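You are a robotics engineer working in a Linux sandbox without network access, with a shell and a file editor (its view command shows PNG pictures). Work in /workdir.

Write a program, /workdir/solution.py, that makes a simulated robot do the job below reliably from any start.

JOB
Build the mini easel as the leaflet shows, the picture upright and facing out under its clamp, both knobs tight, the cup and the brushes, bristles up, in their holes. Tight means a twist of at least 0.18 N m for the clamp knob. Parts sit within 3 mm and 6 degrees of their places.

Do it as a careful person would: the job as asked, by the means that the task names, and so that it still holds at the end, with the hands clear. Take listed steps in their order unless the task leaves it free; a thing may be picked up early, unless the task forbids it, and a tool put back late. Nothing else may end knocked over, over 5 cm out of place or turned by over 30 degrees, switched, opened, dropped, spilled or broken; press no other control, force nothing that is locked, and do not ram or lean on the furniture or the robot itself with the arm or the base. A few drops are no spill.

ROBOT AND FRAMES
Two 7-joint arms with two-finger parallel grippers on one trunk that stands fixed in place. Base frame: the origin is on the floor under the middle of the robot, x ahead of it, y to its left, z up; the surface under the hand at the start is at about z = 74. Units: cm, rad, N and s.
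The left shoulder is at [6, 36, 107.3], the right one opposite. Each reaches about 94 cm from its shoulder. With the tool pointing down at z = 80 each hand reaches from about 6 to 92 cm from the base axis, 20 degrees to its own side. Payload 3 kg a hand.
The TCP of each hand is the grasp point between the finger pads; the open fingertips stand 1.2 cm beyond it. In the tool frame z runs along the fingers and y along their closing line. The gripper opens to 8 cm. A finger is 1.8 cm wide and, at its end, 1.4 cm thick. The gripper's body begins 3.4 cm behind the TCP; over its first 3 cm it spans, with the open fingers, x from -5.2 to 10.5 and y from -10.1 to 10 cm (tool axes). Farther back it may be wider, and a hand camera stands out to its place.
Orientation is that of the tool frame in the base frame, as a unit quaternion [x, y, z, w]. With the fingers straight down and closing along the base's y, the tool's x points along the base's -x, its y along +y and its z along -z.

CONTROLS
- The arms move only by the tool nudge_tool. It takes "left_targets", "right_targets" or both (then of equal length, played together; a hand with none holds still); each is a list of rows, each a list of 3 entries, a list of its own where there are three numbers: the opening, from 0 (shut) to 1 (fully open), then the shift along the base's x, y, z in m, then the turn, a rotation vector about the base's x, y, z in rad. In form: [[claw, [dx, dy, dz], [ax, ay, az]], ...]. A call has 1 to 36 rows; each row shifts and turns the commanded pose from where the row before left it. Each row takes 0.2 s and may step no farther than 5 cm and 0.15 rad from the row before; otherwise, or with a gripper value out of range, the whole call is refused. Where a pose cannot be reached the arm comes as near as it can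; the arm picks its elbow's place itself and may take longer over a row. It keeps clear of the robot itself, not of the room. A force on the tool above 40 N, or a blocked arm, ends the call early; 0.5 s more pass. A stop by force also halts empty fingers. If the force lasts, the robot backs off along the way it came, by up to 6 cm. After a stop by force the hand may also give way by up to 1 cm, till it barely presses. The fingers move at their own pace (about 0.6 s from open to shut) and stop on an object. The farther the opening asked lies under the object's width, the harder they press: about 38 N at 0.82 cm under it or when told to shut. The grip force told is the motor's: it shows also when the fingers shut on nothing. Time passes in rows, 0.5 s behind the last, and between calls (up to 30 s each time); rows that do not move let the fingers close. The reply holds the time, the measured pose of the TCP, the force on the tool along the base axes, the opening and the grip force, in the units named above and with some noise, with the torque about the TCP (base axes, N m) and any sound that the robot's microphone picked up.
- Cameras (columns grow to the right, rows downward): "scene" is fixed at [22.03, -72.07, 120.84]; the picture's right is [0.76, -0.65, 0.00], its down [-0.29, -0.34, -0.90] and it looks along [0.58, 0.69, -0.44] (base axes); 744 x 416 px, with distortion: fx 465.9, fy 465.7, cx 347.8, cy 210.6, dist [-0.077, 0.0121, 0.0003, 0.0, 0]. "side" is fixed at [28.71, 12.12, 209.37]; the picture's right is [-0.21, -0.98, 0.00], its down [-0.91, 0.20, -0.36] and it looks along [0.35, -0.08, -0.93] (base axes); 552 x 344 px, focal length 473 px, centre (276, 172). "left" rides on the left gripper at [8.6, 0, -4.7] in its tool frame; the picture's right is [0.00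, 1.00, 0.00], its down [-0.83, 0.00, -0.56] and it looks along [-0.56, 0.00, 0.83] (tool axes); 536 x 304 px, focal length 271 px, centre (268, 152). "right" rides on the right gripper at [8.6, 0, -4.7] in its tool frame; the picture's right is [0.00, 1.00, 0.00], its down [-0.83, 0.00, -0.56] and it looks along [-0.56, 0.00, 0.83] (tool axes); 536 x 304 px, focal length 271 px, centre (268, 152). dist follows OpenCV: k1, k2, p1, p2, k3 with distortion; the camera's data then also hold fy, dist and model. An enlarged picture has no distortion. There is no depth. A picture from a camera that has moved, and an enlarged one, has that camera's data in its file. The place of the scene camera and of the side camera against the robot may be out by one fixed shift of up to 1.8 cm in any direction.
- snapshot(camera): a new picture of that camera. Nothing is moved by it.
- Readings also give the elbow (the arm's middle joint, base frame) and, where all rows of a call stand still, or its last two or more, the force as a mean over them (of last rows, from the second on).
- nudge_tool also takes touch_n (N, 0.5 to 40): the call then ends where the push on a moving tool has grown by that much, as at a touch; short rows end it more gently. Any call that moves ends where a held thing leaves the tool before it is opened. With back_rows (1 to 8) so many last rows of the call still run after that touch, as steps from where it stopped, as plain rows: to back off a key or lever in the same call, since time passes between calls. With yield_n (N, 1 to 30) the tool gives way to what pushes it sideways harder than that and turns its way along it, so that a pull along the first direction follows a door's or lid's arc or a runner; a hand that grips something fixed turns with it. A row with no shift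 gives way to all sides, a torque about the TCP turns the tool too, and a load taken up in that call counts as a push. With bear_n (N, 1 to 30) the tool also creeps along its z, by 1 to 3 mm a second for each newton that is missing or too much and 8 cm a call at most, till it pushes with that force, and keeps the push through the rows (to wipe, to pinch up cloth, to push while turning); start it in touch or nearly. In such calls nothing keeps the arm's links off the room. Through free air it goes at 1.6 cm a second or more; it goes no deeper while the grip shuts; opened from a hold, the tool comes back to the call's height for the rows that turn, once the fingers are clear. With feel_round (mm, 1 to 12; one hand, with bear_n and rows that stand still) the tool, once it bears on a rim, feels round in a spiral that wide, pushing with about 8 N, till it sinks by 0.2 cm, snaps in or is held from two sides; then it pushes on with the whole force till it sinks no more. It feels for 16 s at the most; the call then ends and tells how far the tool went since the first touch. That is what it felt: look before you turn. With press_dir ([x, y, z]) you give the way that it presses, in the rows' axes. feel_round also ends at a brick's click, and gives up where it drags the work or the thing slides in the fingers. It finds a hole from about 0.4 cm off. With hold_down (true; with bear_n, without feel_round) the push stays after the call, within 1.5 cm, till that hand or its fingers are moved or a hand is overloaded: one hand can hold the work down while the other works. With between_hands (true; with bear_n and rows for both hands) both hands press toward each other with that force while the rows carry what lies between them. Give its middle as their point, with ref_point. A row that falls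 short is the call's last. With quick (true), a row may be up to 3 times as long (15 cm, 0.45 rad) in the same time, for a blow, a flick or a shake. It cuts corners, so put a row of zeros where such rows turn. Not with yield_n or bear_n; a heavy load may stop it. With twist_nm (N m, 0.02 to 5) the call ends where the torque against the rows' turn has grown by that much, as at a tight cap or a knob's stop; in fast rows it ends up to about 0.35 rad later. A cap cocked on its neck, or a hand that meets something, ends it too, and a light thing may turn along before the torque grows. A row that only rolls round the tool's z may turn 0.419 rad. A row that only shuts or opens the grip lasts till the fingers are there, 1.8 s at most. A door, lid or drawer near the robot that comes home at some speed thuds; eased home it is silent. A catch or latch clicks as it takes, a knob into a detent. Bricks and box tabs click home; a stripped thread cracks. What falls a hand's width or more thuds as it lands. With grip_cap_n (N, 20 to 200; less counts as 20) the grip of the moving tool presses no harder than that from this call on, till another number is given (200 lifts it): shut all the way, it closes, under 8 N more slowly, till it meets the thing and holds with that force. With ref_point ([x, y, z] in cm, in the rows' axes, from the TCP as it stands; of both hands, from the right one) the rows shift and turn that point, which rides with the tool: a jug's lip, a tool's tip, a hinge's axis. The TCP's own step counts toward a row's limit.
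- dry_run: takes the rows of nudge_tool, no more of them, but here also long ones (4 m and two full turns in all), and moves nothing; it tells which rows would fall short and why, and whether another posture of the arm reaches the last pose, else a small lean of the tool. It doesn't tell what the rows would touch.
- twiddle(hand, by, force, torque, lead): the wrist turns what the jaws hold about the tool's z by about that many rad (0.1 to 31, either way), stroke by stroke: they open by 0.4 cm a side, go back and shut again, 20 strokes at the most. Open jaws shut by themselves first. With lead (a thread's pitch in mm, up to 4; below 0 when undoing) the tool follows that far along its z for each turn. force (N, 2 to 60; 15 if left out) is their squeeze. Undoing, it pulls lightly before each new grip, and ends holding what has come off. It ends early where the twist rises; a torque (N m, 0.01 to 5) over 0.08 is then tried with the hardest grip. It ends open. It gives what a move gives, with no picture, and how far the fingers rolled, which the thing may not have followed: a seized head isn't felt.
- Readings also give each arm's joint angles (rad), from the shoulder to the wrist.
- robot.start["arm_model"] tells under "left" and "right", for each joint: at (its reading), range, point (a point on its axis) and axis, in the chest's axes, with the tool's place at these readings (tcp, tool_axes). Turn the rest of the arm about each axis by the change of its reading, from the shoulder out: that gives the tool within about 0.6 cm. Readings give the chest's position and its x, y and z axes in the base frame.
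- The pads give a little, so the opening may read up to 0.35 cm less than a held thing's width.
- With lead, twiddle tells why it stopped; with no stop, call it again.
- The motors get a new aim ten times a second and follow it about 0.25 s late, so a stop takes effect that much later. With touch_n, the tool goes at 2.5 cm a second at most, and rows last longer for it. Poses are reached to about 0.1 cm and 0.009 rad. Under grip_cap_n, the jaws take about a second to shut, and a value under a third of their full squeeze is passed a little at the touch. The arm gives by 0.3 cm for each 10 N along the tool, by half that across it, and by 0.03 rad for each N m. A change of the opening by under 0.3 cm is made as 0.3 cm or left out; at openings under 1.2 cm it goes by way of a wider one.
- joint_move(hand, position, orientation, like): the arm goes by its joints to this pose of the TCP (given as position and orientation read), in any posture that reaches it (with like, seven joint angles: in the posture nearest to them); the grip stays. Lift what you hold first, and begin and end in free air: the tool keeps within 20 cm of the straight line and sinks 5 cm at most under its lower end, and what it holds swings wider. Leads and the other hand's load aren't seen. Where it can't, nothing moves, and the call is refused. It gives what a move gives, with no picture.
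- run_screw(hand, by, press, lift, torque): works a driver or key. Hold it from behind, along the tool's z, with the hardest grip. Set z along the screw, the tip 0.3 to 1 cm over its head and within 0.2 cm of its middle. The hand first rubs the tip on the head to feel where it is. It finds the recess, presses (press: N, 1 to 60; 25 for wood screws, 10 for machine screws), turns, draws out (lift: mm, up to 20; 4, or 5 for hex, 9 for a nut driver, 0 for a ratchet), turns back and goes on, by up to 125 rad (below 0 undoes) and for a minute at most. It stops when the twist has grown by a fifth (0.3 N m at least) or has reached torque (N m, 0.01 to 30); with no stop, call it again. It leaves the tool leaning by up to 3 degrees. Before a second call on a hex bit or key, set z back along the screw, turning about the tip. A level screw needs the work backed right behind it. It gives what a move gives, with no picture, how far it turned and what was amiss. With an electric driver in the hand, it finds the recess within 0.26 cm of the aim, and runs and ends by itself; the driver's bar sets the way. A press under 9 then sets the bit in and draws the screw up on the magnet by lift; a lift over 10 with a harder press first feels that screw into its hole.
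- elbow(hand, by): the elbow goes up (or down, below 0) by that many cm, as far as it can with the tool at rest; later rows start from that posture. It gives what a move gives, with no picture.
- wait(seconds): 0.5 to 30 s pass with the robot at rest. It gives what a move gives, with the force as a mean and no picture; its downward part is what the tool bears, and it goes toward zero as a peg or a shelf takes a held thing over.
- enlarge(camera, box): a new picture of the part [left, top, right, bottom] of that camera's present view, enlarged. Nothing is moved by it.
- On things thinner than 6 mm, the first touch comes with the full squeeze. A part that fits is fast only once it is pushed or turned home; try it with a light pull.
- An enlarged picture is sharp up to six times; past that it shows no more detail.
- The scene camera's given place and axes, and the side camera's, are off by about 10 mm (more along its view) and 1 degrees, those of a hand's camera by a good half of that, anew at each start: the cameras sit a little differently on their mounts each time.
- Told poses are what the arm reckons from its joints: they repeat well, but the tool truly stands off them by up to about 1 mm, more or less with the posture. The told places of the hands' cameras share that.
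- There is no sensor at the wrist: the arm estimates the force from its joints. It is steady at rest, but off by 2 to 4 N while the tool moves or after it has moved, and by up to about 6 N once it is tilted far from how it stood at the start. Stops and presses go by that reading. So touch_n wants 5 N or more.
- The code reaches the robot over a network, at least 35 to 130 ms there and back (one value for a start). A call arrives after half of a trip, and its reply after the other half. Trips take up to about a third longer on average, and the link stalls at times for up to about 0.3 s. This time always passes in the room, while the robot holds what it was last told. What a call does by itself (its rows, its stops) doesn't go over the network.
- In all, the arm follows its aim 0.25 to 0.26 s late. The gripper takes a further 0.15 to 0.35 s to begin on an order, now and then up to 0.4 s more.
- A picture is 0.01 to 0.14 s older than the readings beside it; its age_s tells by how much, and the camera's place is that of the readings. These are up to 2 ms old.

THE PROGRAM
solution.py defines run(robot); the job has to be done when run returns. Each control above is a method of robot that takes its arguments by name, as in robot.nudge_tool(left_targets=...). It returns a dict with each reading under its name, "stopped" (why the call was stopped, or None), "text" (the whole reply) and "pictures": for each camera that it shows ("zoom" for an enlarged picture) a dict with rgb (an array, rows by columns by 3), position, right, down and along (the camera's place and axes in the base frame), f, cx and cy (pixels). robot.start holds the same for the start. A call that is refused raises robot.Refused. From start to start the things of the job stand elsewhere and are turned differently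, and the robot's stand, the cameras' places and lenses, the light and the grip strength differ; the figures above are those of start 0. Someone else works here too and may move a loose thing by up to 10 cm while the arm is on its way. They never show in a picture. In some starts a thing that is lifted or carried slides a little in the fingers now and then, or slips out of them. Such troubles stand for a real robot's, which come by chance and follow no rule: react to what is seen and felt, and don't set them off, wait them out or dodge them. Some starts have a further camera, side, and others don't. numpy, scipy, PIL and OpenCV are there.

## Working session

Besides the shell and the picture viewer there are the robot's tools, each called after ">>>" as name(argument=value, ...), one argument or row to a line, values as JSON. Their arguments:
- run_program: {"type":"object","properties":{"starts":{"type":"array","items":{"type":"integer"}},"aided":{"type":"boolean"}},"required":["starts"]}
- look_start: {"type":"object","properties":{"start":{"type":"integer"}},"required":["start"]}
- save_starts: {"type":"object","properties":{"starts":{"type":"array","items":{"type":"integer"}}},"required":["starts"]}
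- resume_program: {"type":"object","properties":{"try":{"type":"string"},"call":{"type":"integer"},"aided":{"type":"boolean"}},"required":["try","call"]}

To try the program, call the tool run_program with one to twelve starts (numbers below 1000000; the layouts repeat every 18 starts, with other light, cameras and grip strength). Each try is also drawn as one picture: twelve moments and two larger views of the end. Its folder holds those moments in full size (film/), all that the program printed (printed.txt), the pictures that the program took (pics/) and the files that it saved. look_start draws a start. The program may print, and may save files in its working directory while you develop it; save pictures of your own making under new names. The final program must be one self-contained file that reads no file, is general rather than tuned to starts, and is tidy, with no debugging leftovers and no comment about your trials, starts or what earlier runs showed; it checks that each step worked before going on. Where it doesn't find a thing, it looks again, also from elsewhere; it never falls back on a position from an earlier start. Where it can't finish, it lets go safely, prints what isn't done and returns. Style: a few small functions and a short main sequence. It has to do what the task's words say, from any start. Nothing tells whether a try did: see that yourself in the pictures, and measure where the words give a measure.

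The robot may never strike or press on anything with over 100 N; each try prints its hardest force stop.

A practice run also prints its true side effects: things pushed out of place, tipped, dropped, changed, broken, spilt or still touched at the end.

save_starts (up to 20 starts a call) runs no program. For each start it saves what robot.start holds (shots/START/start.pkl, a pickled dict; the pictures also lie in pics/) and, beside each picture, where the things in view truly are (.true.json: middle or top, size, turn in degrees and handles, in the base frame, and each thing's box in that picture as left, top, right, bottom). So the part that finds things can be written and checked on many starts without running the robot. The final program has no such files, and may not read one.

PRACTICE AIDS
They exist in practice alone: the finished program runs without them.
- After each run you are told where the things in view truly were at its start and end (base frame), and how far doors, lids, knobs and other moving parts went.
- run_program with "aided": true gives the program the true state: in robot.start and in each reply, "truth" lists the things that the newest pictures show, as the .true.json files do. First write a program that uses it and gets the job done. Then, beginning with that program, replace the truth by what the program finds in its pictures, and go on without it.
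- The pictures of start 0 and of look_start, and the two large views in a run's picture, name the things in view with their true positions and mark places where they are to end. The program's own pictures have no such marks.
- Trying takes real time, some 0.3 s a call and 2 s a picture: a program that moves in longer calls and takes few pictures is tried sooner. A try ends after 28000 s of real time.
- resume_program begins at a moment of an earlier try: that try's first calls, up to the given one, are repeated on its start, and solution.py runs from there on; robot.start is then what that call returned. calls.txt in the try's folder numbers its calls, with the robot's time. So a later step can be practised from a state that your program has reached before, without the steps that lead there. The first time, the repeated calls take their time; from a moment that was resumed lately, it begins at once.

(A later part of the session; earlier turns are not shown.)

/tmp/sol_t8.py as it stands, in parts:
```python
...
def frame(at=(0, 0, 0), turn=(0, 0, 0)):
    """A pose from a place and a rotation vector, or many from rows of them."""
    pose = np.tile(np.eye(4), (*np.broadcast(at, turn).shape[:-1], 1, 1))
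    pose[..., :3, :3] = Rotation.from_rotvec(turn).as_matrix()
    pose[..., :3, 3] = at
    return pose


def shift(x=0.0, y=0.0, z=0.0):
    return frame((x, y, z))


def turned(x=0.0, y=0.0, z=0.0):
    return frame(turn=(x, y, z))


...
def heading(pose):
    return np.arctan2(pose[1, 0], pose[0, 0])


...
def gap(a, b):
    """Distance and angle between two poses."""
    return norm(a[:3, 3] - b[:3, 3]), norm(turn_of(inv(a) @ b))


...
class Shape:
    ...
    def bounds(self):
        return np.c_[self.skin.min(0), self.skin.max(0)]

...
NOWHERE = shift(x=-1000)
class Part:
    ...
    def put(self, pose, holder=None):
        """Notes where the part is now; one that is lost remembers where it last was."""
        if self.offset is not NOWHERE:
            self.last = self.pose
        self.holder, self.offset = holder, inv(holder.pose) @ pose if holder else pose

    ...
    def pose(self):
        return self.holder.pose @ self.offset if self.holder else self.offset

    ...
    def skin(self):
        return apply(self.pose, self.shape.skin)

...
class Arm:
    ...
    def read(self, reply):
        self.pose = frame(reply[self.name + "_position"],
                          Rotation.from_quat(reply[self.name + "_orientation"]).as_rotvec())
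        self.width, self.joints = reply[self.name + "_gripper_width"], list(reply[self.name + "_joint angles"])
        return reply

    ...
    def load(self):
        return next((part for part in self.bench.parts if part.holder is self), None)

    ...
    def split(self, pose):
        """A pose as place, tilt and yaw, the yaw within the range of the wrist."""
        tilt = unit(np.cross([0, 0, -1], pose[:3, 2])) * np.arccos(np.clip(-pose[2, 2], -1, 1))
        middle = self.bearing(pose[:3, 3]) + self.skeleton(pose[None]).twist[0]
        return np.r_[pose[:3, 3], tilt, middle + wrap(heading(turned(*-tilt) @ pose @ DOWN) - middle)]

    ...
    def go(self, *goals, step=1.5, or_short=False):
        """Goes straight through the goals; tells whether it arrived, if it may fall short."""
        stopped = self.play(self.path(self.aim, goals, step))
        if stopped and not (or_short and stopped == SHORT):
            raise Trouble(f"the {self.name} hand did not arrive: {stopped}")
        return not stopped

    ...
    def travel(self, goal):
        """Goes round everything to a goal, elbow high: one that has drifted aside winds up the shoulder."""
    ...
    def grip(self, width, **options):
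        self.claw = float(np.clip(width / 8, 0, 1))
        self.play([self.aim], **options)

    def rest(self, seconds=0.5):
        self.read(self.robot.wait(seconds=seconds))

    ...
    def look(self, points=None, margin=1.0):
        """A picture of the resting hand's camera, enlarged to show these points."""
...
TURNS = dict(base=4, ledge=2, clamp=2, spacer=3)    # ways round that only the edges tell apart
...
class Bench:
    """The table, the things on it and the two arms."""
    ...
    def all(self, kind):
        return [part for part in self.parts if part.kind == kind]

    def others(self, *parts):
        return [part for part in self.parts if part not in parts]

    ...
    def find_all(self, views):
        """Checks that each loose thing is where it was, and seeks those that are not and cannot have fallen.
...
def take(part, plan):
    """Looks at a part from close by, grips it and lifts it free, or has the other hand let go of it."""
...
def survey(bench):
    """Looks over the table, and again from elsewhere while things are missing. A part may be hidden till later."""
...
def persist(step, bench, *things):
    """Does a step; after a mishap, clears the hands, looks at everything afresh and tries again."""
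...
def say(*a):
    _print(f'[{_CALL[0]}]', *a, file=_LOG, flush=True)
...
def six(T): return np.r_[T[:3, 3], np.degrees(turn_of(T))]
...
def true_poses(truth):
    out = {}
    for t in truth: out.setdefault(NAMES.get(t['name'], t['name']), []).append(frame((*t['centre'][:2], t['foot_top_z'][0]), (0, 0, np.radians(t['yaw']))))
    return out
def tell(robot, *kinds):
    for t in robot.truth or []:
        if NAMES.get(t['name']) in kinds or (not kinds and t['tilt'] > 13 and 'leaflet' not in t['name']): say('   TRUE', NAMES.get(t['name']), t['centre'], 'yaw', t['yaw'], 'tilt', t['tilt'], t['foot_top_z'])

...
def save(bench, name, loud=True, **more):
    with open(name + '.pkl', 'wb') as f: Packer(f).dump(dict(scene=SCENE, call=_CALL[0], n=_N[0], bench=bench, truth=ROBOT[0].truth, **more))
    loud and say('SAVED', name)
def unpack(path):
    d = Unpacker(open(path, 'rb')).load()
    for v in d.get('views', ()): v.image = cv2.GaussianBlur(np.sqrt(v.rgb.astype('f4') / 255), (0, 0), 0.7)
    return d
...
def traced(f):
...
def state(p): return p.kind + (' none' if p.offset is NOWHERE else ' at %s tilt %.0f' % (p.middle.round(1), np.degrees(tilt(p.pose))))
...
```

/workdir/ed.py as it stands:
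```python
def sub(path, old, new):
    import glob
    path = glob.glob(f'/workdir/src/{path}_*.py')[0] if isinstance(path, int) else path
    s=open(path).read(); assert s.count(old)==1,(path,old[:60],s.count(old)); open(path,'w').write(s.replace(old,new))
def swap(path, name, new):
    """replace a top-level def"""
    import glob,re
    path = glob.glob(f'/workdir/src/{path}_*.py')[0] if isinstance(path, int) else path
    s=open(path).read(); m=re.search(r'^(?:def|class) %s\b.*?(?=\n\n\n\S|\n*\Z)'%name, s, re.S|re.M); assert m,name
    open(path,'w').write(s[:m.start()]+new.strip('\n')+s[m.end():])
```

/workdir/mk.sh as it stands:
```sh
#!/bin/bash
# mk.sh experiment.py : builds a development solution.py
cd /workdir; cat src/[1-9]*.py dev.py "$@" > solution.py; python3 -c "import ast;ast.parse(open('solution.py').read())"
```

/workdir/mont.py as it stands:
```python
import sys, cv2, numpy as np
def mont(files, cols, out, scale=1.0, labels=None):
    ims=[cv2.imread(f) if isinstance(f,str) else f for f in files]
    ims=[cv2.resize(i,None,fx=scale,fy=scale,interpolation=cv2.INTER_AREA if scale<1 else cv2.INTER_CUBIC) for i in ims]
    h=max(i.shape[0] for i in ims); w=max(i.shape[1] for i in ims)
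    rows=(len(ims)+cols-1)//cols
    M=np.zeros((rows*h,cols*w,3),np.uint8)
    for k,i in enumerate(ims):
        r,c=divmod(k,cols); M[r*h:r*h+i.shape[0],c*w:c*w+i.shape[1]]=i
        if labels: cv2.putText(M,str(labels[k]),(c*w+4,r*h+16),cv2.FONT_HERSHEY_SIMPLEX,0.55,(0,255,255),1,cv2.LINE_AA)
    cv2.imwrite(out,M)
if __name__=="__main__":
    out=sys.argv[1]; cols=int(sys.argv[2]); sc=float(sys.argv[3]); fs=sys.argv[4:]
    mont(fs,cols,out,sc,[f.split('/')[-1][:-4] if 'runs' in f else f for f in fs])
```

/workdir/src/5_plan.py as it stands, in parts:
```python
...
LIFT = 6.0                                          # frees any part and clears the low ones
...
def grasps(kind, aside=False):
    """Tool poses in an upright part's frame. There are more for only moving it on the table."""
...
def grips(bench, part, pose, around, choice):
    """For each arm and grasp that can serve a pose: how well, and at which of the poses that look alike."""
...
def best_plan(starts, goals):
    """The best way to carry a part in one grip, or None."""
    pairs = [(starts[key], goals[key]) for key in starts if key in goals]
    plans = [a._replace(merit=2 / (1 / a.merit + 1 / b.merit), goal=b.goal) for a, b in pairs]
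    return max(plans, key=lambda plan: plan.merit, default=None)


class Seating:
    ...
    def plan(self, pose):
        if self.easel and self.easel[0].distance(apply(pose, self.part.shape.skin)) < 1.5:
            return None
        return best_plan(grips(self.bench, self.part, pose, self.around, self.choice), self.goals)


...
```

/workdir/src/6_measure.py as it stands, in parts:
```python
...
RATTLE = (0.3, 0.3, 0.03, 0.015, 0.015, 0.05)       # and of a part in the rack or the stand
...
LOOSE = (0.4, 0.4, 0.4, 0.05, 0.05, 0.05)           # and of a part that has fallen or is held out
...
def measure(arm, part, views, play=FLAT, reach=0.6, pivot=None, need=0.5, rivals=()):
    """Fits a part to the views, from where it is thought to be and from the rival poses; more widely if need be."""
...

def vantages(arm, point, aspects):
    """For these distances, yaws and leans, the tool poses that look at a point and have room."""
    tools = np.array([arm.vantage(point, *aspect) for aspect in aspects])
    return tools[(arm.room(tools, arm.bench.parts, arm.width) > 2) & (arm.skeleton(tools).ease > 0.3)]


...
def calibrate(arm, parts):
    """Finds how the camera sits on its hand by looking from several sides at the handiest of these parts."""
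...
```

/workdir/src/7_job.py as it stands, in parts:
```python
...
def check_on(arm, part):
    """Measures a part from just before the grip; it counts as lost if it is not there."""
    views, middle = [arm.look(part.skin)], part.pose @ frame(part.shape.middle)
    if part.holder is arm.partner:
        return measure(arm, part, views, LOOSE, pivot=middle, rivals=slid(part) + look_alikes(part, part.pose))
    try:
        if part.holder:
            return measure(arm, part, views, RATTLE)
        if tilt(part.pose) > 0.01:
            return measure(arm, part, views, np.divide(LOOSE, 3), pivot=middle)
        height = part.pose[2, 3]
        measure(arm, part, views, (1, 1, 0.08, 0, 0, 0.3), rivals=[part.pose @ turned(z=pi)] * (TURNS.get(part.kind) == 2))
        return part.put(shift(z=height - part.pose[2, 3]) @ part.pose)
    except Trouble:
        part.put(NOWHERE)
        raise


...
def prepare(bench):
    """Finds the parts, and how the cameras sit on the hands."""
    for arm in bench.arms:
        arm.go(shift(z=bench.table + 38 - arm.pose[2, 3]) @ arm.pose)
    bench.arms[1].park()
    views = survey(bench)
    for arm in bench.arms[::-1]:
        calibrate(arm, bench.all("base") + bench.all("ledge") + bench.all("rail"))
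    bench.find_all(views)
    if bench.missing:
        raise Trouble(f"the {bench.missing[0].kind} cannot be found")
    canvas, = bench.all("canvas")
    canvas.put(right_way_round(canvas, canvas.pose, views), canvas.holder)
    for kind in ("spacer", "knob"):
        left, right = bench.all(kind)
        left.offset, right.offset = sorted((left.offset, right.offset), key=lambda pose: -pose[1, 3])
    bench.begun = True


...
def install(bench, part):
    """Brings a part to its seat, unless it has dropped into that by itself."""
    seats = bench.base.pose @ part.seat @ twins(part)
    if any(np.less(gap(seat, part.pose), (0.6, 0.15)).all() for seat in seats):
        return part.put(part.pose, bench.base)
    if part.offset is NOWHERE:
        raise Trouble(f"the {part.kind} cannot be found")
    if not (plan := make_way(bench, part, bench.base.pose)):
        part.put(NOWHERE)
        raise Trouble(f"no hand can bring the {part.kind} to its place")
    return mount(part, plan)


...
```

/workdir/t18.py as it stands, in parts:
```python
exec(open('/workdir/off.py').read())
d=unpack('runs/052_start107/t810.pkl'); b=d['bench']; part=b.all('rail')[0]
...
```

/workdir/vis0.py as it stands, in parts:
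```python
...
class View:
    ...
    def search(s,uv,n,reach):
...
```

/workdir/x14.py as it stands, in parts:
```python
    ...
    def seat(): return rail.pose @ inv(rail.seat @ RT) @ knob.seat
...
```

View /tmp/m.png

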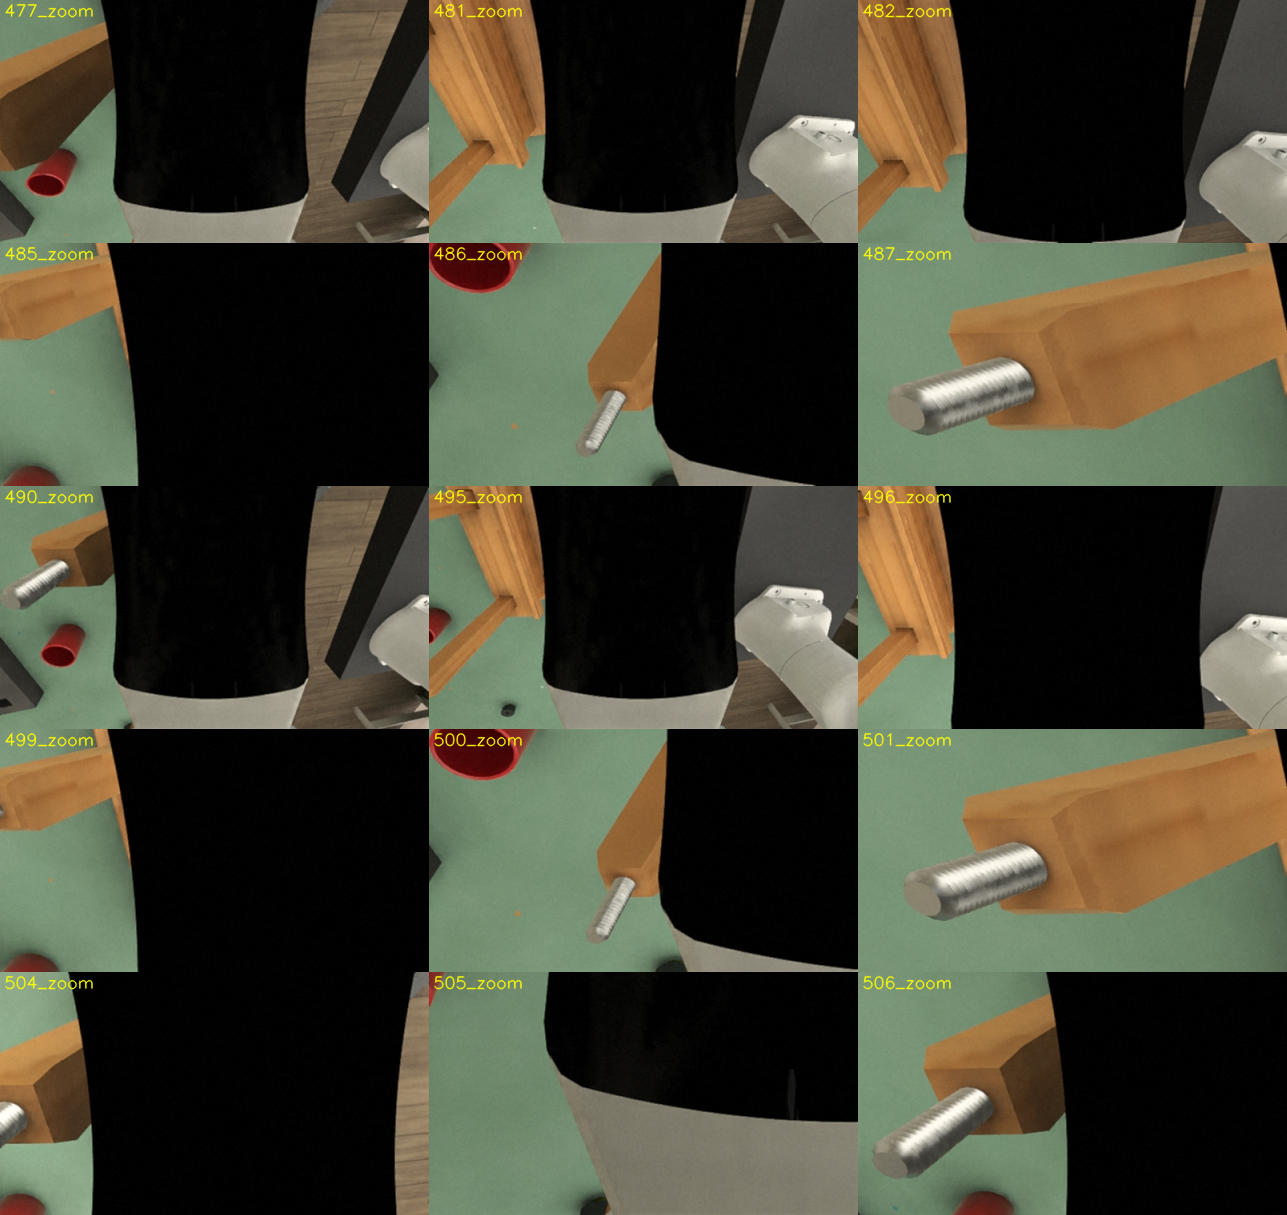

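```bash
cd /workdir && P=runs/065_start135/pics; python3 mont.py /tmp/m.png 3 0.8 $P/459_zoom.png $P/467_zoom.png $P/468_zoom.png $P/518_zoom.png $P/522_zoom.png $P/526_zoom.png $(ls runs/063_start12[345]/fit*canvas.jpg | head -0); ls runs/063_start123/fit*canvas.jpg; grep -h "canvas" runs/063_start*/log.txt | grep "held\|TAKE" | cut -c1-200
```

```text
runs/063_start123/fit042_canvas.jpg
runs/063_start123/fit043_canvas.jpg
runs/063_start123/fit047_canvas.jpg
runs/063_start123/fit050_canvas.jpg
[447] TAKE canvas right merit 0.64 from [ 81.26 -22.43] tilt 0 to [60.11  0.13 82.76] tilt 10 tool z [ 0.  0. -1.] [-0.17 -0.   -0.98]
[463]   fit#49 canvas held 0.95/111 0.78/88 0.71/79 0.63/68 0.57/57 0.53/51 0.46/36 moved [-0.01  0.03 -0.08 -0.15 -0.43  0.06] at [ 77.4  -10.41  84.54]
[473]   fit#53 canvas held 0.94/56 0.77/44 0.70/39 0.64/36 0.59/32 0.53/27 0.48/21 moved [-0.    0.   -0.    0.03  0.01 -0.  ] at [58.37  0.06 85.98]
[397] TAKE canvas right merit 0.72 from [ 67.28 -21.61] tilt 0 to [60.16  0.06 82.76] tilt 10 tool z [-0.  0. -1.] [-0.17 -0.   -0.98]
[413]   fit#43 canvas held 0.92/111 0.83/100 0.71/81 0.63/69 0.59/62 0.52/49 0.47/38 moved [ 0.02 -0.03 -0.03 -0.1  -0.33 -0.01] at [71.26 -9.61 88.62]
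[422]   fit#47 canvas held 0.93/58 0.78/47 0.70/41 0.66/39 0.63/37 0.58/34 0.56/33 moved [ 0.03  0.01 -0.03 -0.   -0.18  0.02] at [58.27 -0.11 86.17]
[365] TAKE canvas right merit 0.72 from [ 71.16 -17.3 ] tilt 0 to [60.18  3.97 82.75] tilt 10 tool z [ 0. -0. -1.] [-0.17 -0.   -0.98]
[381]   fit#41 canvas held 0.84/93 0.81/93 0.71/80 0.65/72 0.59/63 0.54/54 0.48/44 moved [-0.14  0.06  0.01  0.24  0.02  0.04] at [79.27 -9.24 84.65]
[391]   fit#45 canvas held 0.93/55 0.77/44 0.71/41 0.65/37 0.61/34 0.55/29 0.49/23 moved [ 0.06 -0.02 -0.02 -0.11 -0.4  -0.02] at [58.43  3.78 86.06]
[612] TAKE canvas right merit 0.72 from [ 60.73 -28.21] tilt 0 to [60.44 -3.76 82.82] tilt 10 tool z [-0.  0. -1.] [-0.17 -0.   -0.98]
[625]   fit#45 canvas held 0.78/86 0.68/71 0.56/53 0.54/50 0.51/47 0.47/39 0.41/28 moved [-0.2  -0.01 -0.02 -0.03  0.06  0.  ] at [ 68.7  -20.18  88.56]
[634]   fit#49 canvas held 0.91/56 0.79/48 0.68/40 0.62/35 0.57/31 0.52/25 0.47/20 moved [ 0.03 -0.   -0.04 -0.08 -0.23  0.  ] at [58.23 -3.91 86.12]
[560] TAKE canvas right merit 0.65 from [ 81.19 -22.5 ] tilt 0 to [60.22  4.14 82.7 ] tilt 10 tool z [-0.  0. -1.] [-0.17  0.   -0.98]
[576]   fit#48 canvas held 0.95/102 0.89/103 0.76/86 0.68/75 0.62/67 0.55/55 0.48/42 moved [-0.03 -0.01 -0.01 -0.14  0.05  0.01] at [ 77.32 -10.33  88.64]
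[586]   fit#52 canvas held 0.98/53 0.88/51 0.77/44 0.69/39 0.63/35 0.59/31 0.53/26 moved [ 0.01  0.   -0.01  0.01 -0.06  0.  ] at [58.39  4.1  85.87]
[405] TAKE canvas right merit 0.72 from [ 77.35 -29.83] tilt 0 to [60.04 -4.17 82.75] tilt 10 tool z [-0.  0. -1.] [-0.17  0.   -0.98]
[421]   fit#45 canvas held 0.89/109 0.81/98 0.70/81 0.63/70 0.56/59 0.51/49 0.47/39 moved [-0.01  0.03 -0.04  0.12  0.33  0.01] at [ 69.49 -29.9   80.54]
[430]   fit#49 canvas held 0.94/60 0.78/48 0.66/39 0.59/33 0.53/27 0.48/22 0.43/17 moved [ 0.05 -0.01 -0.   -0.04 -0.33 -0.03] at [58.35 -4.31 85.94]
```

View /tmp/m.png

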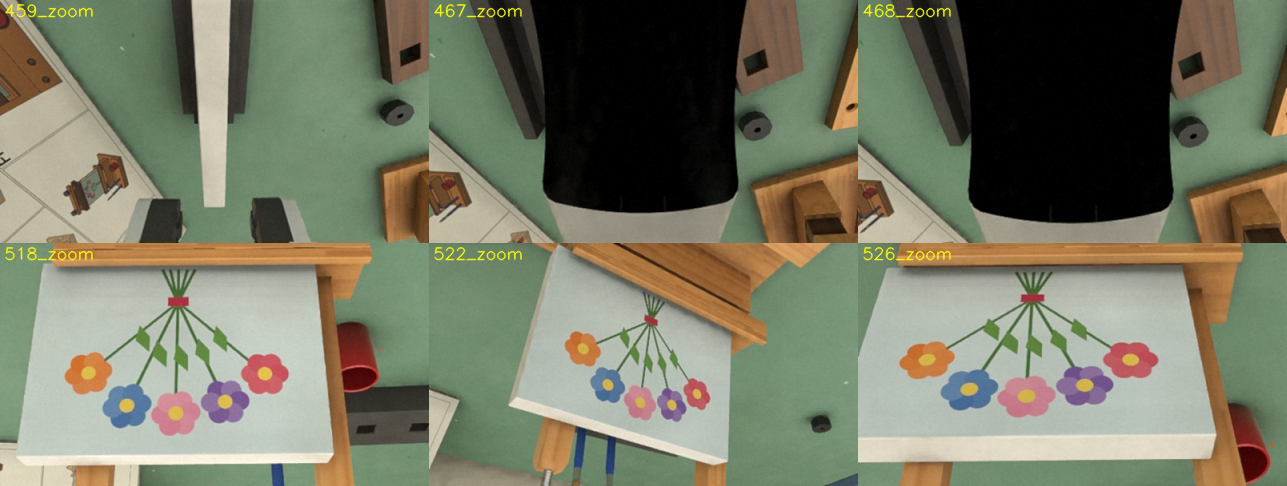

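```bash
cd /workdir && python3 mont.py /tmp/m.png 3 0.5 runs/063_start123/fit043_canvas.jpg runs/063_start123/fit047_canvas.jpg runs/065_start135/pics/467_zoom.png; cat runs/065_start135/pics/467_zoom.json; echo; cat runs/065_start135/pics/459_zoom.json; cat off.py
```

```text
{"position": [61.65, -22.87, 93.65], "right": [-0.9104, 0.4137, 0.0048], "down": [0.345, 0.7527, 0.5607], "along": [0.2284, 0.5121, -0.828], "f": 270.8, "cx": 268.0, "cy": 152.0, "age_s": 0.039}
{"position": [69.59, -26.84, 96.74], "right": [-0.9103, 0.4139, 0.0044], "down": [0.345, 0.7528, 0.5607], "along": [0.2287, 0.5119, -0.8281], "f": 273.9, "cx": 271.0, "cy": 153.7, "age_s": 0.036}import os, json; _cwd=os.getcwd(); os.makedirs('/tmp/o',exist_ok=True); os.chdir('/tmp/o')
exec(open(os.environ.get('SOL','/workdir/solution.py')).read()); os.chdir(_cwd)
def picture(path):
    p=json.load(open(path+'.json')); p=p.get('camera',p) if 'position' not in p else p
    p['rgb']=cv2.imread(path+'.png')[...,::-1].copy(); return p
class Rb:
    def __init__(s,n): s.start=pickle.load(open(f'/workdir/shots/{n}/start.pkl','rb'))
```

View /tmp/m.png

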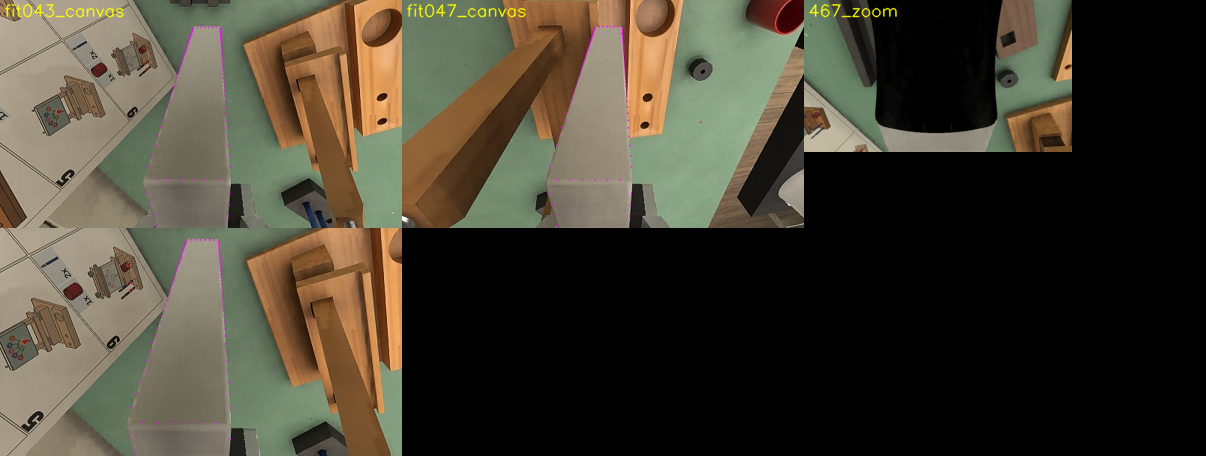

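```bash
cd /workdir && for d in runs/06[13]_start*; do echo -n "$d: "; grep -A1 "TAKE canvas" $d/log.txt | grep "fit#" | head -1 | cut -c1-130; done; cat > x23.py <<'E'
def run(robot):
    bench = Bench(robot)
    persist(prepare, bench)
    T = true_poses(robot.start['truth'])
    for kind in ('stand', 'canvas', 'rack'):
        p = bench.all(kind)[0]
        if kind in T: say('ERR', kind, six(inv(p.pose) @ T[kind][0]))
    save(bench, 'p')
    part = bench.all('canvas')[0]
    ways = grips(bench, part, part.pose, bench.others(part), grasps('canvas')); plan = best_plan(ways, ways)
    take(part, plan); say('ERR canvas', six(inv(part.pose) @ T['canvas'][0]))
_fa = Bench.find_all
def fa(b, views): _fa(b, views); save(b, 'f%d' % _CALL[0], False, views=views)
Bench.find_all = fa
run = traced(run)
E
./mk.sh x23.py
```

```text
runs/061_start111: [494]   fit#43 canvas  0.95/83 moved [-0.04  0.05 -0.   -0.11 -0.24 -0.02] at [ 68.61 -36.6   74.6 ]
runs/061_start112: [415]   fit#44 canvas  0.88/105 moved [ 0.05  0.09  0.    0.27  0.   -0.19] at [ 65.7 -28.2  74.6]
runs/061_start113: [539]   fit#47 canvas  1.00/86 moved [-0.03  0.02  0.   -0.06  0.19  0.13] at [ 70.8  -14.84  74.6 ]
runs/061_start114: [421]   fit#44 canvas  0.95/53 moved [-0.02 -0.06  0.    0.09 -0.14  0.19] at [ 67.79 -17.34  74.6 ]
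runs/061_start115: [748]   fit#49 canvas  0.94/63 moved [-0.06 -0.04  0.    0.06 -0.04 -0.15] at [ 75.47 -30.48  74.6 ]
runs/061_start116: [393]   fit#42 canvas  1.00/59 moved [-0.01 -0.15 -0.    0.28 -0.03 -0.54] at [ 67.61 -33.09  74.6 ]
runs/061_start117: [621]   fit#47 canvas  1.00/56 moved [-0.03  0.04  0.   -0.06 -0.14 -0.03] at [ 73.06 -19.27  74.6 ]
runs/061_start118: [620]   fit#52 canvas  1.00/57 moved [ 0.12  0.03 -0.01 -0.1   0.03 -0.08] at [ 74.92 -24.01  74.59]
runs/061_start119: [399]   fit#42 canvas  0.93/50 moved [-0.01  0.02  0.   -0.03 -0.08 -0.  ] at [ 65.78 -22.73  74.6 ]
runs/061_start120: [374]   fit#40 canvas  1.00/56 moved [-0.16  0.04  0.01 -0.07 -0.07  0.29] at [ 56.72 -25.72  74.61]
runs/061_start121: [395]   fit#42 canvas  0.96/98 moved [-0.09 -0.03  0.   -0.01  0.07 -0.39] at [ 75.5  -13.28  74.6 ]
runs/061_start122: [722]   fit#59 canvas  0.98/56 moved [-0.01  0.01 -0.   -0.02  0.04  0.08] at [ 82.02 -18.64  74.6 ]
runs/063_start0: [455]   fit#48 canvas  1.00/115 moved [-0.02  0.12  0.01  0.1  -0.07  0.32] at [ 81.37 -22.38  74.61]
runs/063_start123: [405]   fit#42 canvas  1.00/118 moved [ 0.05  0.04 -0.   -0.06  0.22  0.07] at [ 67.3  -21.67  74.6 ]
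runs/063_start124: [373]   fit#40 canvas  1.00/102 moved [-0.03  0.15 -0.   -0.07  0.17 -0.02] at [ 71.31 -17.32  74.6 ]
runs/063_start125: [617]   fit#44 canvas  1.00/104 moved [-0.03 -0.01  0.   -0.09  0.38  0.15] at [ 60.72 -28.18  74.6 ]
runs/063_start126: [568]   fit#47 canvas  0.99/110 moved [-0.09  0.19 -0.   -0.03 -0.05  0.22] at [ 81.34 -22.36  74.6 ]
runs/063_start127: [413]   fit#44 canvas  0.96/103 moved [ 0.06  0.15 -0.01 -0.   -0.05  0.13] at [ 77.49 -29.9   74.59]
```

>>> run_program(
  starts=[135],
  aided=true,
)

```text
start 135: the program ran to its end; ended at 179 s after 119 calls; force stops 0; side effects: easel picture is still touched; picture: runs/066_start135/film.png
truly, at the start (base frame, cm): easel base middle [71.2, 6.8, 76.7], turned -179.0 degrees; easel post middle [80.9, 35.5, 85.7], turned -86.0 degrees; spacer block middle [44.2, 4.0, 75.1], turned 66.0 degrees; stubby brush middle [81.6, 25.0, 81.1], turned -86.0 degrees; easel post middle [81.3, 30.0, 85.7], turned -86.0 degrees; spacer block middle [65.8, 37.6, 75.1], turned 62.0 degrees; stubby brush middle [81.9, 20.5, 81.1], turned -86.0 degrees; canvas ledge middle [48.4, 37.5, 74.9], turned 56.0 degrees; posy canvas middle [73.1, -19.3, 80.1], turned -115.0 degrees; canvas clamp middle [55.6, -18.5, 74.8], turned -87.0 degrees; top rail middle [47.2, -9.9, 74.6], turned -101.0 degrees; dipping cup middle [69.3, 26.2, 76.4], turned -147.0 degrees; clamp knob middle [48.7, 14.6, 74.9], turned 60.0 degrees; clamp knob middle [57.1, -5.8, 74.9], turned -25.0 degrees; canvas holder middle [73.1, -19.3, 75.3], turned -115.0 degrees; parts holder middle [81.4, 28.0, 75.5], turned -86.0 degrees
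truly, at the end (base frame, cm): easel base middle [71.2, 6.8, 76.7], turned -179.0 degrees; easel post middle [80.9, 35.5, 85.7], turned -86.0 degrees; spacer block middle [44.2, 4.0, 75.1], turned 66.0 degrees; stubby brush middle [81.6, 25.0, 81.1], turned -86.0 degrees; easel post middle [81.3, 30.0, 85.7], turned -86.0 degrees; spacer block middle [65.8, 37.6, 75.1], turned 62.0 degrees; stubby brush middle [81.9, 20.5, 81.1], turned -86.0 degrees; canvas ledge middle [48.4, 37.5, 74.9], turned 56.0 degrees; posy canvas middle [73.0, -19.3, 86.1], turned -114.0 degrees; canvas clamp middle [55.6, -18.5, 74.8], turned -87.0 degrees; top rail middle [47.2, -9.9, 74.6], turned -101.0 degrees; dipping cup middle [69.3, 26.2, 76.4], turned -147.0 degrees; clamp knob middle [48.7, 14.6, 74.9], turned 60.0 degrees; clamp knob middle [57.1, -5.8, 74.9], turned -25.0 degrees; canvas holder middle [73.1, -19.3, 75.3], turned -114.0 degrees; easel leaflet middle [97.2, -16.5, 87.3], turned -96.0 degrees
```

```bash
cd /workdir && cut -c1-260 runs/066_start135/log.txt; ls runs/066_start135
```

```text
[56] found [('base', 70.2, 6.9, -178), ('spacer', 65.1, 37.3, 152), ('spacer', 43.3, 4.0, 67), ('ledge', 48.5, 37.5, 56), ('clamp', 55.2, -17.2, -87), ('rail', 46.9, -10.1, -101), ('knob', 48.6, 15.0, -68), ('knob', 56.7, -4.6, -68), ('cup', 68.9, 27.7, -180),
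[80]   calib share 0.86
[80]   calib share 0.86
[80]   calib share 0.86
[80]   mount right [-0.    0.49  1.37  0.17  0.16  0.23]
[107]   calib share 0.98
[107]   calib share 0.98
[107]   calib share 0.98
[107]   mount left [-0.78  0.31 -1.48 -0.19 -0.03 -0.34]
[107] found [('base', 71.2, 6.8, -178), ('spacer', 65.7, 37.7, 152), ('spacer', 44.1, 4.0, 66), ('ledge', 48.4, 37.6, 57), ('clamp', 55.3, -17.1, -87), ('rail', 47.2, -10.0, -101), ('knob', 48.6, 14.6, -67), ('knob', 57.1, -5.7, -68), ('cup', 69.3, 26.2, 180),
[107] ERR stand [ 1.26  0.07 -0.   -0.    0.   -0.59]
[107] ERR canvas [ 1.26  0.07 -0.   -0.    0.   -0.59]
[107] ERR rack [ 0.09  0.04  0.   -0.    0.   -0.06]
[107] SAVED p
[107] TAKE canvas right merit 0.93 from [ 73.55 -18.13] tilt 0 to [ 73.55 -18.13  74.6 ] tilt 0 tool z [ 0. -0. -1.] [ 0. -0. -1.]
[115]   fit#1 canvas  0.83/37 moved [-0.    0.09 -0.   -0.14 -0.15  0.2 ] at [ 73.63 -18.16  74.6 ]
[119]   width 1.57 F [-0.4  0.3 -1.7]
[119] ERR canvas [ 1.25  0.05 -5.97  0.12  0.19 -0.92]
calls.txt
f107.pkl
f56.pkl
film
film.png
fit001_canvas.jpg
log.txt
p.pkl
pics
printed.txt
solution.py
t107.pkl
```

```bash
cd /workdir && cat > t23.py <<'E'
import re, glob, numpy as np, collections
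S = collections.defaultdict(list)
for f in glob.glob('runs/06[13]_start*/log.txt') + glob.glob('runs/052_start*/log.txt'):
    L = open(f).read().split('\n')
    for i, l in enumerate(L):
        m = re.search(r'SEATED (\w+) True', l)
        if m:
            v = re.search(r'(\d\.\d\d)/\S+.* moved \[([^\]]*)\]', L[i-1])
            if v: S[m.group(1)].append([float(x) for x in v.group(2).split()] + [float(v.group(1))])
np.set_printoptions(precision=2, suppress=True, linewidth=170)
for k, v in S.items():
    v = np.array(v); print(k, len(v), 'mean', v.mean(0), 'max', abs(v).max(0)[:6], 'min match', v[:, 6].min())
E
python3 t23.py; cat ed.py
```

```text
post 60 mean [-0.   -0.    0.17  0.    0.14 -0.    0.92] max [0.09 0.05 0.3  0.31 0.8  0.58] min match 0.78
spacer 58 mean [ 0.08  0.02 -0.14 -0.04 -0.09  0.18  0.86] max [0.16 0.34 0.26 0.55 1.25 1.54] min match 0.18
ledge 29 mean [ 0.01  0.   -0.14  0.59 -0.05  0.03  0.85] max [0.15 0.1  0.34 1.26 0.39 0.36] min match 0.73
canvas 29 mean [ 0.01  0.04 -0.13 -0.12 -0.   -0.05  0.86] max [0.16 0.09 0.22 0.71 0.64 0.48] min match 0.72
clamp 29 mean [-0.02 -0.02 -0.13 -0.54 -0.01  0.07  0.89] max [0.14 0.08 0.22 2.17 0.65 0.37] min match 0.77
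rail 28 mean [ 0.06 -0.01 -0.03  0.01  0.03 -0.01  0.95] max [0.12 0.11 0.15 0.91 0.61 0.36] min match 0.82
knob 56 mean [-0.07  0.   -0.1  -0.15 -0.22  0.08  0.92] max [0.28 0.1  0.29 1.89 1.28 0.36] min match 0.7
cup 28 mean [ 0.03 -0.01 -0.06  0.09  0.07  0.    0.96] max [0.09 0.07 0.16 0.37 0.21 0.  ] min match 0.91
brush 56 mean [ 0.    0.   -0.05 -0.06 -0.16  0.    0.89] max [0.09 0.05 0.16 0.43 0.68 0.  ] min match 0.76
def sub(path, old, new):
    import glob
    path = glob.glob(f'/workdir/src/{path}_*.py')[0] if isinstance(path, int) else path
    s=open(path).read(); assert s.count(old)==1,(path,old[:60],s.count(old)); open(path,'w').write(s.replace(old,new))
def swap(path, name, new):
    """replace a top-level def"""
    import glob,re
    path = glob.glob(f'/workdir/src/{path}_*.py')[0] if isinstance(path, int) else path
    s=open(path).read(); m=re.search(r'^(?:def|class) %s\b.*?(?=\n\n\n\S|\n*\Z)'%name, s, re.S|re.M); assert m,name
    open(path,'w').write(s[:m.start()]+new.strip('\n')+s[m.end():])
```

```bash
cd /workdir && cat > e1.py <<'E'
from ed import *
sub(7, '''        calibrate(arm, bench.all("base") + bench.all("ledge") + bench.all("rail"))
    bench.find_all(views)
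''', '''        calibrate(arm, bench.all("base") + bench.all("ledge") + bench.all("rail"))
    for part in bench.parts:
        if part.holder is None:
            part.put(NOWHERE)
    bench.find_all(views)
''')
sub(7, '''    """Finds the parts, and how the cameras sit on the hands."""''', '''    """Finds the parts roughly, then how the cameras sit on the hands, and with that the parts anew."""''')
sub(6, '''def vantages(arm, point, aspects):''', '''def lengthwise(part):
    """A long part's poses slid along it: its long edges match at each of them."""
    return [part.pose @ shift(x) for x in (-2.1, -1.4, -0.7, 0.7, 1.4, 2.1) if np.ptp(part.shape.bounds[0]) > 10]


def vantages(arm, point, aspects):''')
sub(7, '''            return measure(arm, part, views, RATTLE)
''', '''            return measure(arm, part, views, RATTLE, rivals=lengthwise(part))
''')
sub(7, '''            return measure(arm, part, views, np.divide(LOOSE, 3), pivot=middle)
        height = part.pose[2, 3]
        measure(arm, part, views, (1, 1, 0.08, 0, 0, 0.3), rivals=[part.pose @ turned(z=pi)] * (TURNS.get(part.kind) == 2))
''', '''            return measure(arm, part, views, np.divide(LOOSE, 3), pivot=middle)
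        height, reversal = part.pose[2, 3], [part.pose @ turned(z=pi)] * (TURNS.get(part.kind) == 2)
        measure(arm, part, views, (1, 1, 0.08, 0, 0, 0.3), rivals=lengthwise(part) + reversal)
''')
swap(6, 'seated', '''
def off_seat(part, seat):
    """Whether a part is above a seat or, if it is the canvas that nothing guides sideways, beside it."""
    x, _, z = abs(inv(seat) @ part.pose)[:3, 3]
    return z > 0.35 or part.kind == "canvas" and x > 0.25


def seated(arm, part):
    """Looks at a part from the front, and if need be from other sides; tells whether it is in its seat."""
    bench, placed = arm.bench, part.pose
    middle, front = part.skin.mean(0), heading(bench.base.pose) + pi / 2
    for tool in vantages(arm, middle, [(30, front + yaw, lean) for lean in (0.35, 0) for yaw in (0, 0.6, -0.6)])[:3]:
        arm.travel(tool)
        with suppress(Trouble):
            measure(arm, part, [arm.look(part.skin)], (0.2, 0.1, 0.3, 0.02, 0.03, 0.02), 0.5, rivals=lengthwise(part))
            if not off_seat(part, placed):
                return True
        part.put(placed, part.holder)
    return False
''')
sub(7, '''    if any(np.less(gap(seat, part.pose), (0.6, 0.15)).all() for seat in seats):''', '''    if any(np.less(gap(seat, part.pose), (0.6, 0.15)).all() and not off_seat(part, seat) for seat in seats):''')
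E
python3 e1.py && ./mk.sh x10.py && cat > t24.py <<'E'
exec(open('/workdir/off.py').read())
d = unpack('runs/066_start135/f107.pkl'); b, views = d['bench'], d['views']
T = true_poses(pickle.load(open('shots/9/start.pkl','rb')).get('truth') or d['truth']) if 0 else true_poses(d['truth'])
def errs():
    print([(p.kind, min(((inv(p.pose) @ t)[:2, 3].round(1) for t in T[p.kind]), key=norm).tolist()) for p in b.parts if p.holder is None and p.kind in T])
errs()
for p in b.parts:
    if p.holder is None: p.put(NOWHERE)
_fa = globals().get('_fa'); t = time.time(); b.find_all(views); errs(); print(time.time() - t)
E
python3 t24.py
```

```text
[('base', [0.0, -0.0]), ('spacer', [-0.1, 0.0]), ('spacer', [0.1, -0.1]), ('ledge', [-0.0, -0.1]), ('clamp', [1.5, 0.2]), ('rail', [-0.1, 0.0]), ('knob', [-0.0, 0.1]), ('knob', [0.1, -0.0]), ('cup', [0.0, 0.0]), ('rack', [0.1, 0.0])]
[('base', [0.0, -0.0]), ('spacer', [-0.1, 0.0]), ('spacer', [-0.1, 0.1]), ('ledge', [-0.0, -0.1]), ('clamp', [-0.0, -0.0]), ('rail', [-0.1, 0.0]), ('knob', [-0.0, 0.1]), ('knob', [0.1, -0.0]), ('cup', [0.0, 0.0]), ('rack', [0.1, 0.0])]
18.47052526473999
```

```bash
cd /workdir; cat >> t24.py <<'E'
print(b.all('stand')[0].pose[:3, 3])
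E
python3 t24.py | tail -1; cat t21.py; python3 t21.py | tail -40
```

```text
[ 72.96 -19.45  74.  ]
import glob,re,collections
takes=collections.Counter(); slips=collections.Counter(); slides=collections.defaultdict(list); n=0; order=[]
for d in sorted(glob.glob('runs/0*_start*')):
    if d[5:8] not in ('036','037','040','043','047','048','052','061') and not (d[5:8]>'061' and len(open(d+'/calls.txt').readlines())>600): continue
    n+=1; last=None; k=0; sl=[]
    for l in open(d+'/log.txt'):
        if ' TAKE ' in l: last=l.split()[2]; takes[last]+=1; k+=1; t0=int(l[1:l.index(']')])
        if 'held thing left' in l and ' > ' in l: slips[last]+=1; sl.append('%s#%d+%d'%(last,k,int(l[1:l.index(']')])-t0))
        m=re.search(r'fit#\d+ (\w+) held.*moved \[ *(\S+) +(\S+) +(\S+)',l)
        if m and float(m.group(4))<-0.35: slides[m.group(1)].append(float(m.group(4)))
    if sl: order.append(d[5:8]+'_'+d[14:]+': '+' '.join(sl))
print(n,'runs')
for k in takes: print(k,takes[k],'slips',slips[k],'slides',slides[k])
print(' | '.join(order))Traceback (most recent call last):
  File "/workdir/t21.py", line 6, in <module>
    for l in open(d+'/log.txt'):
             ~~~~^^^^^^^^^^^^^^
FileNotFoundError: [Errno 2] No such file or directory: 'runs/065_start128/log.txt'
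```

```bash
cd /workdir && sed -i "s/^import glob,re,collections/import glob,re,collections,os/; s/^    n+=1; last=None/    if not os.path.exists(d+'\/log.txt'): continue\n    n+=1; last=None/" t21.py && python3 t21.py | cut -c1-1500; grep -n "nudge\|wait\|enl" runs/065_start134/calls.txt | awk '$2>835 && $2<900' | awk -F: '{printf "%s | ", $2}' | cut -c1-900; ls runs/065_start134/pics | grep png | sort -n | awk -F_ '$1>500 && $1<640' | tr '\n' ' '
```

```text
73 runs
knob 174 slips 0 slides []
base 82 slips 3 slides [-0.47]
post 150 slips 5 slides [-0.56, -1.07, -1.82]
spacer 175 slips 9 slides [-1.7]
ledge 88 slips 5 slides [-0.44, -0.44, -0.51, -0.51]
cup 112 slips 11 slides [-0.51, -0.76]
canvas 63 slips 1 slides []
clamp 73 slips 0 slides [-0.66, -0.37, -0.71, -0.55]
rail 75 slips 5 slides [-0.41, -0.36]
brush 118 slips 0 slides [-0.59, -0.58, -0.54, -0.71, -2.92, -2.91]
036_6: base#2+12 post#6+12 | 037_7: cup#14+15 | 040_10: ledge#1+17 ledge#9+15 | 043_2: cup#1+15 | 043_6: cup#1+18 cup#2+18 post#7+15 spacer#15+14 cup#23+18 | 047_41: spacer#1+19 cup#15+15 | 047_51: rail#10+12 | 048_56: post#5+13 | 048_60: ledge#7+9 | 048_65: spacer#5+9 | 048_66: spacer#4+15 | 048_67: cup#1+12 | 052_100: rail#12+12 | 052_103: spacer#5+15 ledge#9+15 | 052_104: spacer#8+15 | 052_107: rail#12+9 | 061_113: spacer#8+12 canvas#11+12 rail#14+9 cup#18+12 | 061_115: base#3+9 base#4+13 | 061_117: spacer#8+15 cup#16+14 cup#18+18 | 061_118: cup#2+18 ledge#9+9 | 061_119: rail#10+12 | 061_122: post#6+18 post#9+18 | 063_125: spacer#7+9
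502 835.1 s wait | 503 836.2 s wait | 504 838.0 s nudge_tool | 506 843.0 s nudge_tool | 507 844.1 s wait | 509 846.7 s nudge_tool | 510 847.8 s wait | 513 851.1 s nudge_tool | 514 852.2 s wait | 517 855.5 s nudge_tool | 518 856.6 s wait | 521 860.5 s nudge_tool | 522 861.6 s wait | 525 864.7 s nudge_tool | 526 865.9 s wait | 529 869.0 s nudge_tool | 530 870.1 s wait | 533 874.6 s nudge_tool | 534 875.7 s wait | 536 878.5 s nudge_tool | 537 879.7 s wait | 540 883.0 s nudge_tool | 541 884.1 s wait | 544 887.4 s nudge_tool | 545 888.5 s wait | 548 892.6 s nudge_tool | 549 893.7 s wait | 552 896.8 s nudge_tool | 553 898.0 s wait | 
505_zoom.png 506_zoom.png 511_zoom.png 512_zoom.png 513_zoom.png 517_zoom.png 518_zoom.png 519_zoom.png 531_zoom.png 536_zoom.png 544_zoom.png 545_zoom.png 560_right.png 564_right.png 568_right.png 572_right.png 576_right.png 581_right.png 588_left.png 592_left.png 596_left.png 600_left.png 604_left.png 608_left.png 616_zoom.png 620_zoom.png 624_zoom.png 628_zoom.png 632_zoom.png 636_zoom.png 
```

View /workdir/runs/065_start134/film/07_919s.png

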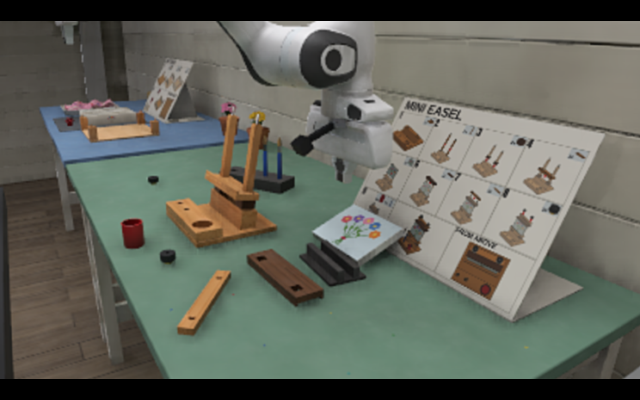

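```bash
cd /workdir && cat > x24.py <<'E'
def lay_flat(bench, spot):
    part = bench.all('canvas')[0]
    ways = grips(bench, part, part.pose, bench.others(part), grasps('canvas')); plan = best_plan(ways, ways); arm = plan.arm
    arm.rest(2); f0 = arm.force
    take(part, plan); arm.rest(2); say('weight', arm.force - f0)
    arm.travel(shift(z=LIFT) @ spot @ inv(part.offset))
    arm.go(shift(z=0.4) @ spot @ turned(x=-0.3) @ inv(part.offset))
    arm.grip(7); arm.go(arm.aim @ shift(z=-8)); part.put(NOWHERE)
def run(robot):
    bench = Bench(robot)
    persist(prepare, bench)
    lay_flat(bench, frame((43, -4, 74), (0, 0, -pi / 2)))
    survey(bench)
    say(state(bench.all('canvas')[0]), six(bench.all('canvas')[0].pose)); tell(robot, 'canvas')
    for arm in bench.arms: arm.rest()
    save(bench, 'flat')
run = traced(run)
E
./mk.sh x24.py
```

```text
(no output)
```

>>> run_program(
  starts=[131],
  aided=true,
)

```text
start 131: the program ran to its end; ended at 386 s after 231 calls; force stops 0; side effects: none; picture: runs/067_start131/film.png
truly, at the start (base frame, cm): easel base middle [68.0, 18.3, 76.7], turned -178.0 degrees; easel post middle [78.0, 48.2, 85.7], turned -85.0 degrees; spacer block middle [50.3, 17.5, 75.1], turned -108.0 degrees; stubby brush middle [78.9, 37.7, 81.1], turned -85.0 degrees; easel post middle [78.5, 42.7, 85.7], turned -85.0 degrees; spacer block middle [43.7, 36.8, 75.1], turned -141.0 degrees; stubby brush middle [79.3, 33.2, 81.1], turned -85.0 degrees; canvas ledge middle [58.3, 40.4, 74.9], turned 77.0 degrees; posy canvas middle [70.9, -14.9, 80.1], turned -90.0 degrees; canvas clamp middle [61.6, -13.0, 74.8], turned -90.0 degrees; top rail middle [51.1, -22.3, 74.6], turned 99.0 degrees; dipping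 cup middle [72.1, 4.9, 76.4], turned 64.0 degrees; clamp knob middle [60.0, 4.5, 74.9], turned 83.0 degrees; clamp knob middle [45.5, 29.5, 74.9], turned -157.0 degrees; canvas holder middle [70.9, -14.9, 75.3], turned -90.0 degrees; easel leaflet middle [89.5, -20.5, 87.3], turned -93.0 degrees
truly, at the end (base frame, cm): easel base middle [68.0, 18.3, 76.7], turned -178.0 degrees; easel post middle [78.0, 48.2, 85.7], turned -85.0 degrees; spacer block middle [50.3, 17.5, 75.1], turned -108.0 degrees; stubby brush middle [78.9, 37.7, 81.1], turned -85.0 degrees; easel post middle [78.5, 42.7, 85.7], turned -85.0 degrees; spacer block middle [43.7, 36.8, 75.1], turned -141.0 degrees; stubby brush middle [79.3, 33.2, 81.1], turned -85.0 degrees; canvas ledge middle [58.3, 40.4, 74.9], turned 77.0 degrees; posy canvas middle [49.8, -4.1, 74.8], turned -90.0 degrees; canvas clamp middle [61.6, -13.0, 74.8], turned -90.0 degrees; top rail middle [51.1, -22.3, 74.6], turned 99.0 degrees; dipping cup middle [72.1, 4.9, 76.4], turned 64.0 degrees; clamp knob middle [60.0, 4.5, 74.9], turned 83.0 degrees; clamp knob middle [45.5, 29.5, 74.9], turned -157.0 degrees; canvas holder middle [70.9, -14.9, 75.3], turned -89.0 degrees; easel leaflet middle [89.5, -20.5, 87.3], turned -93.0 degrees
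```

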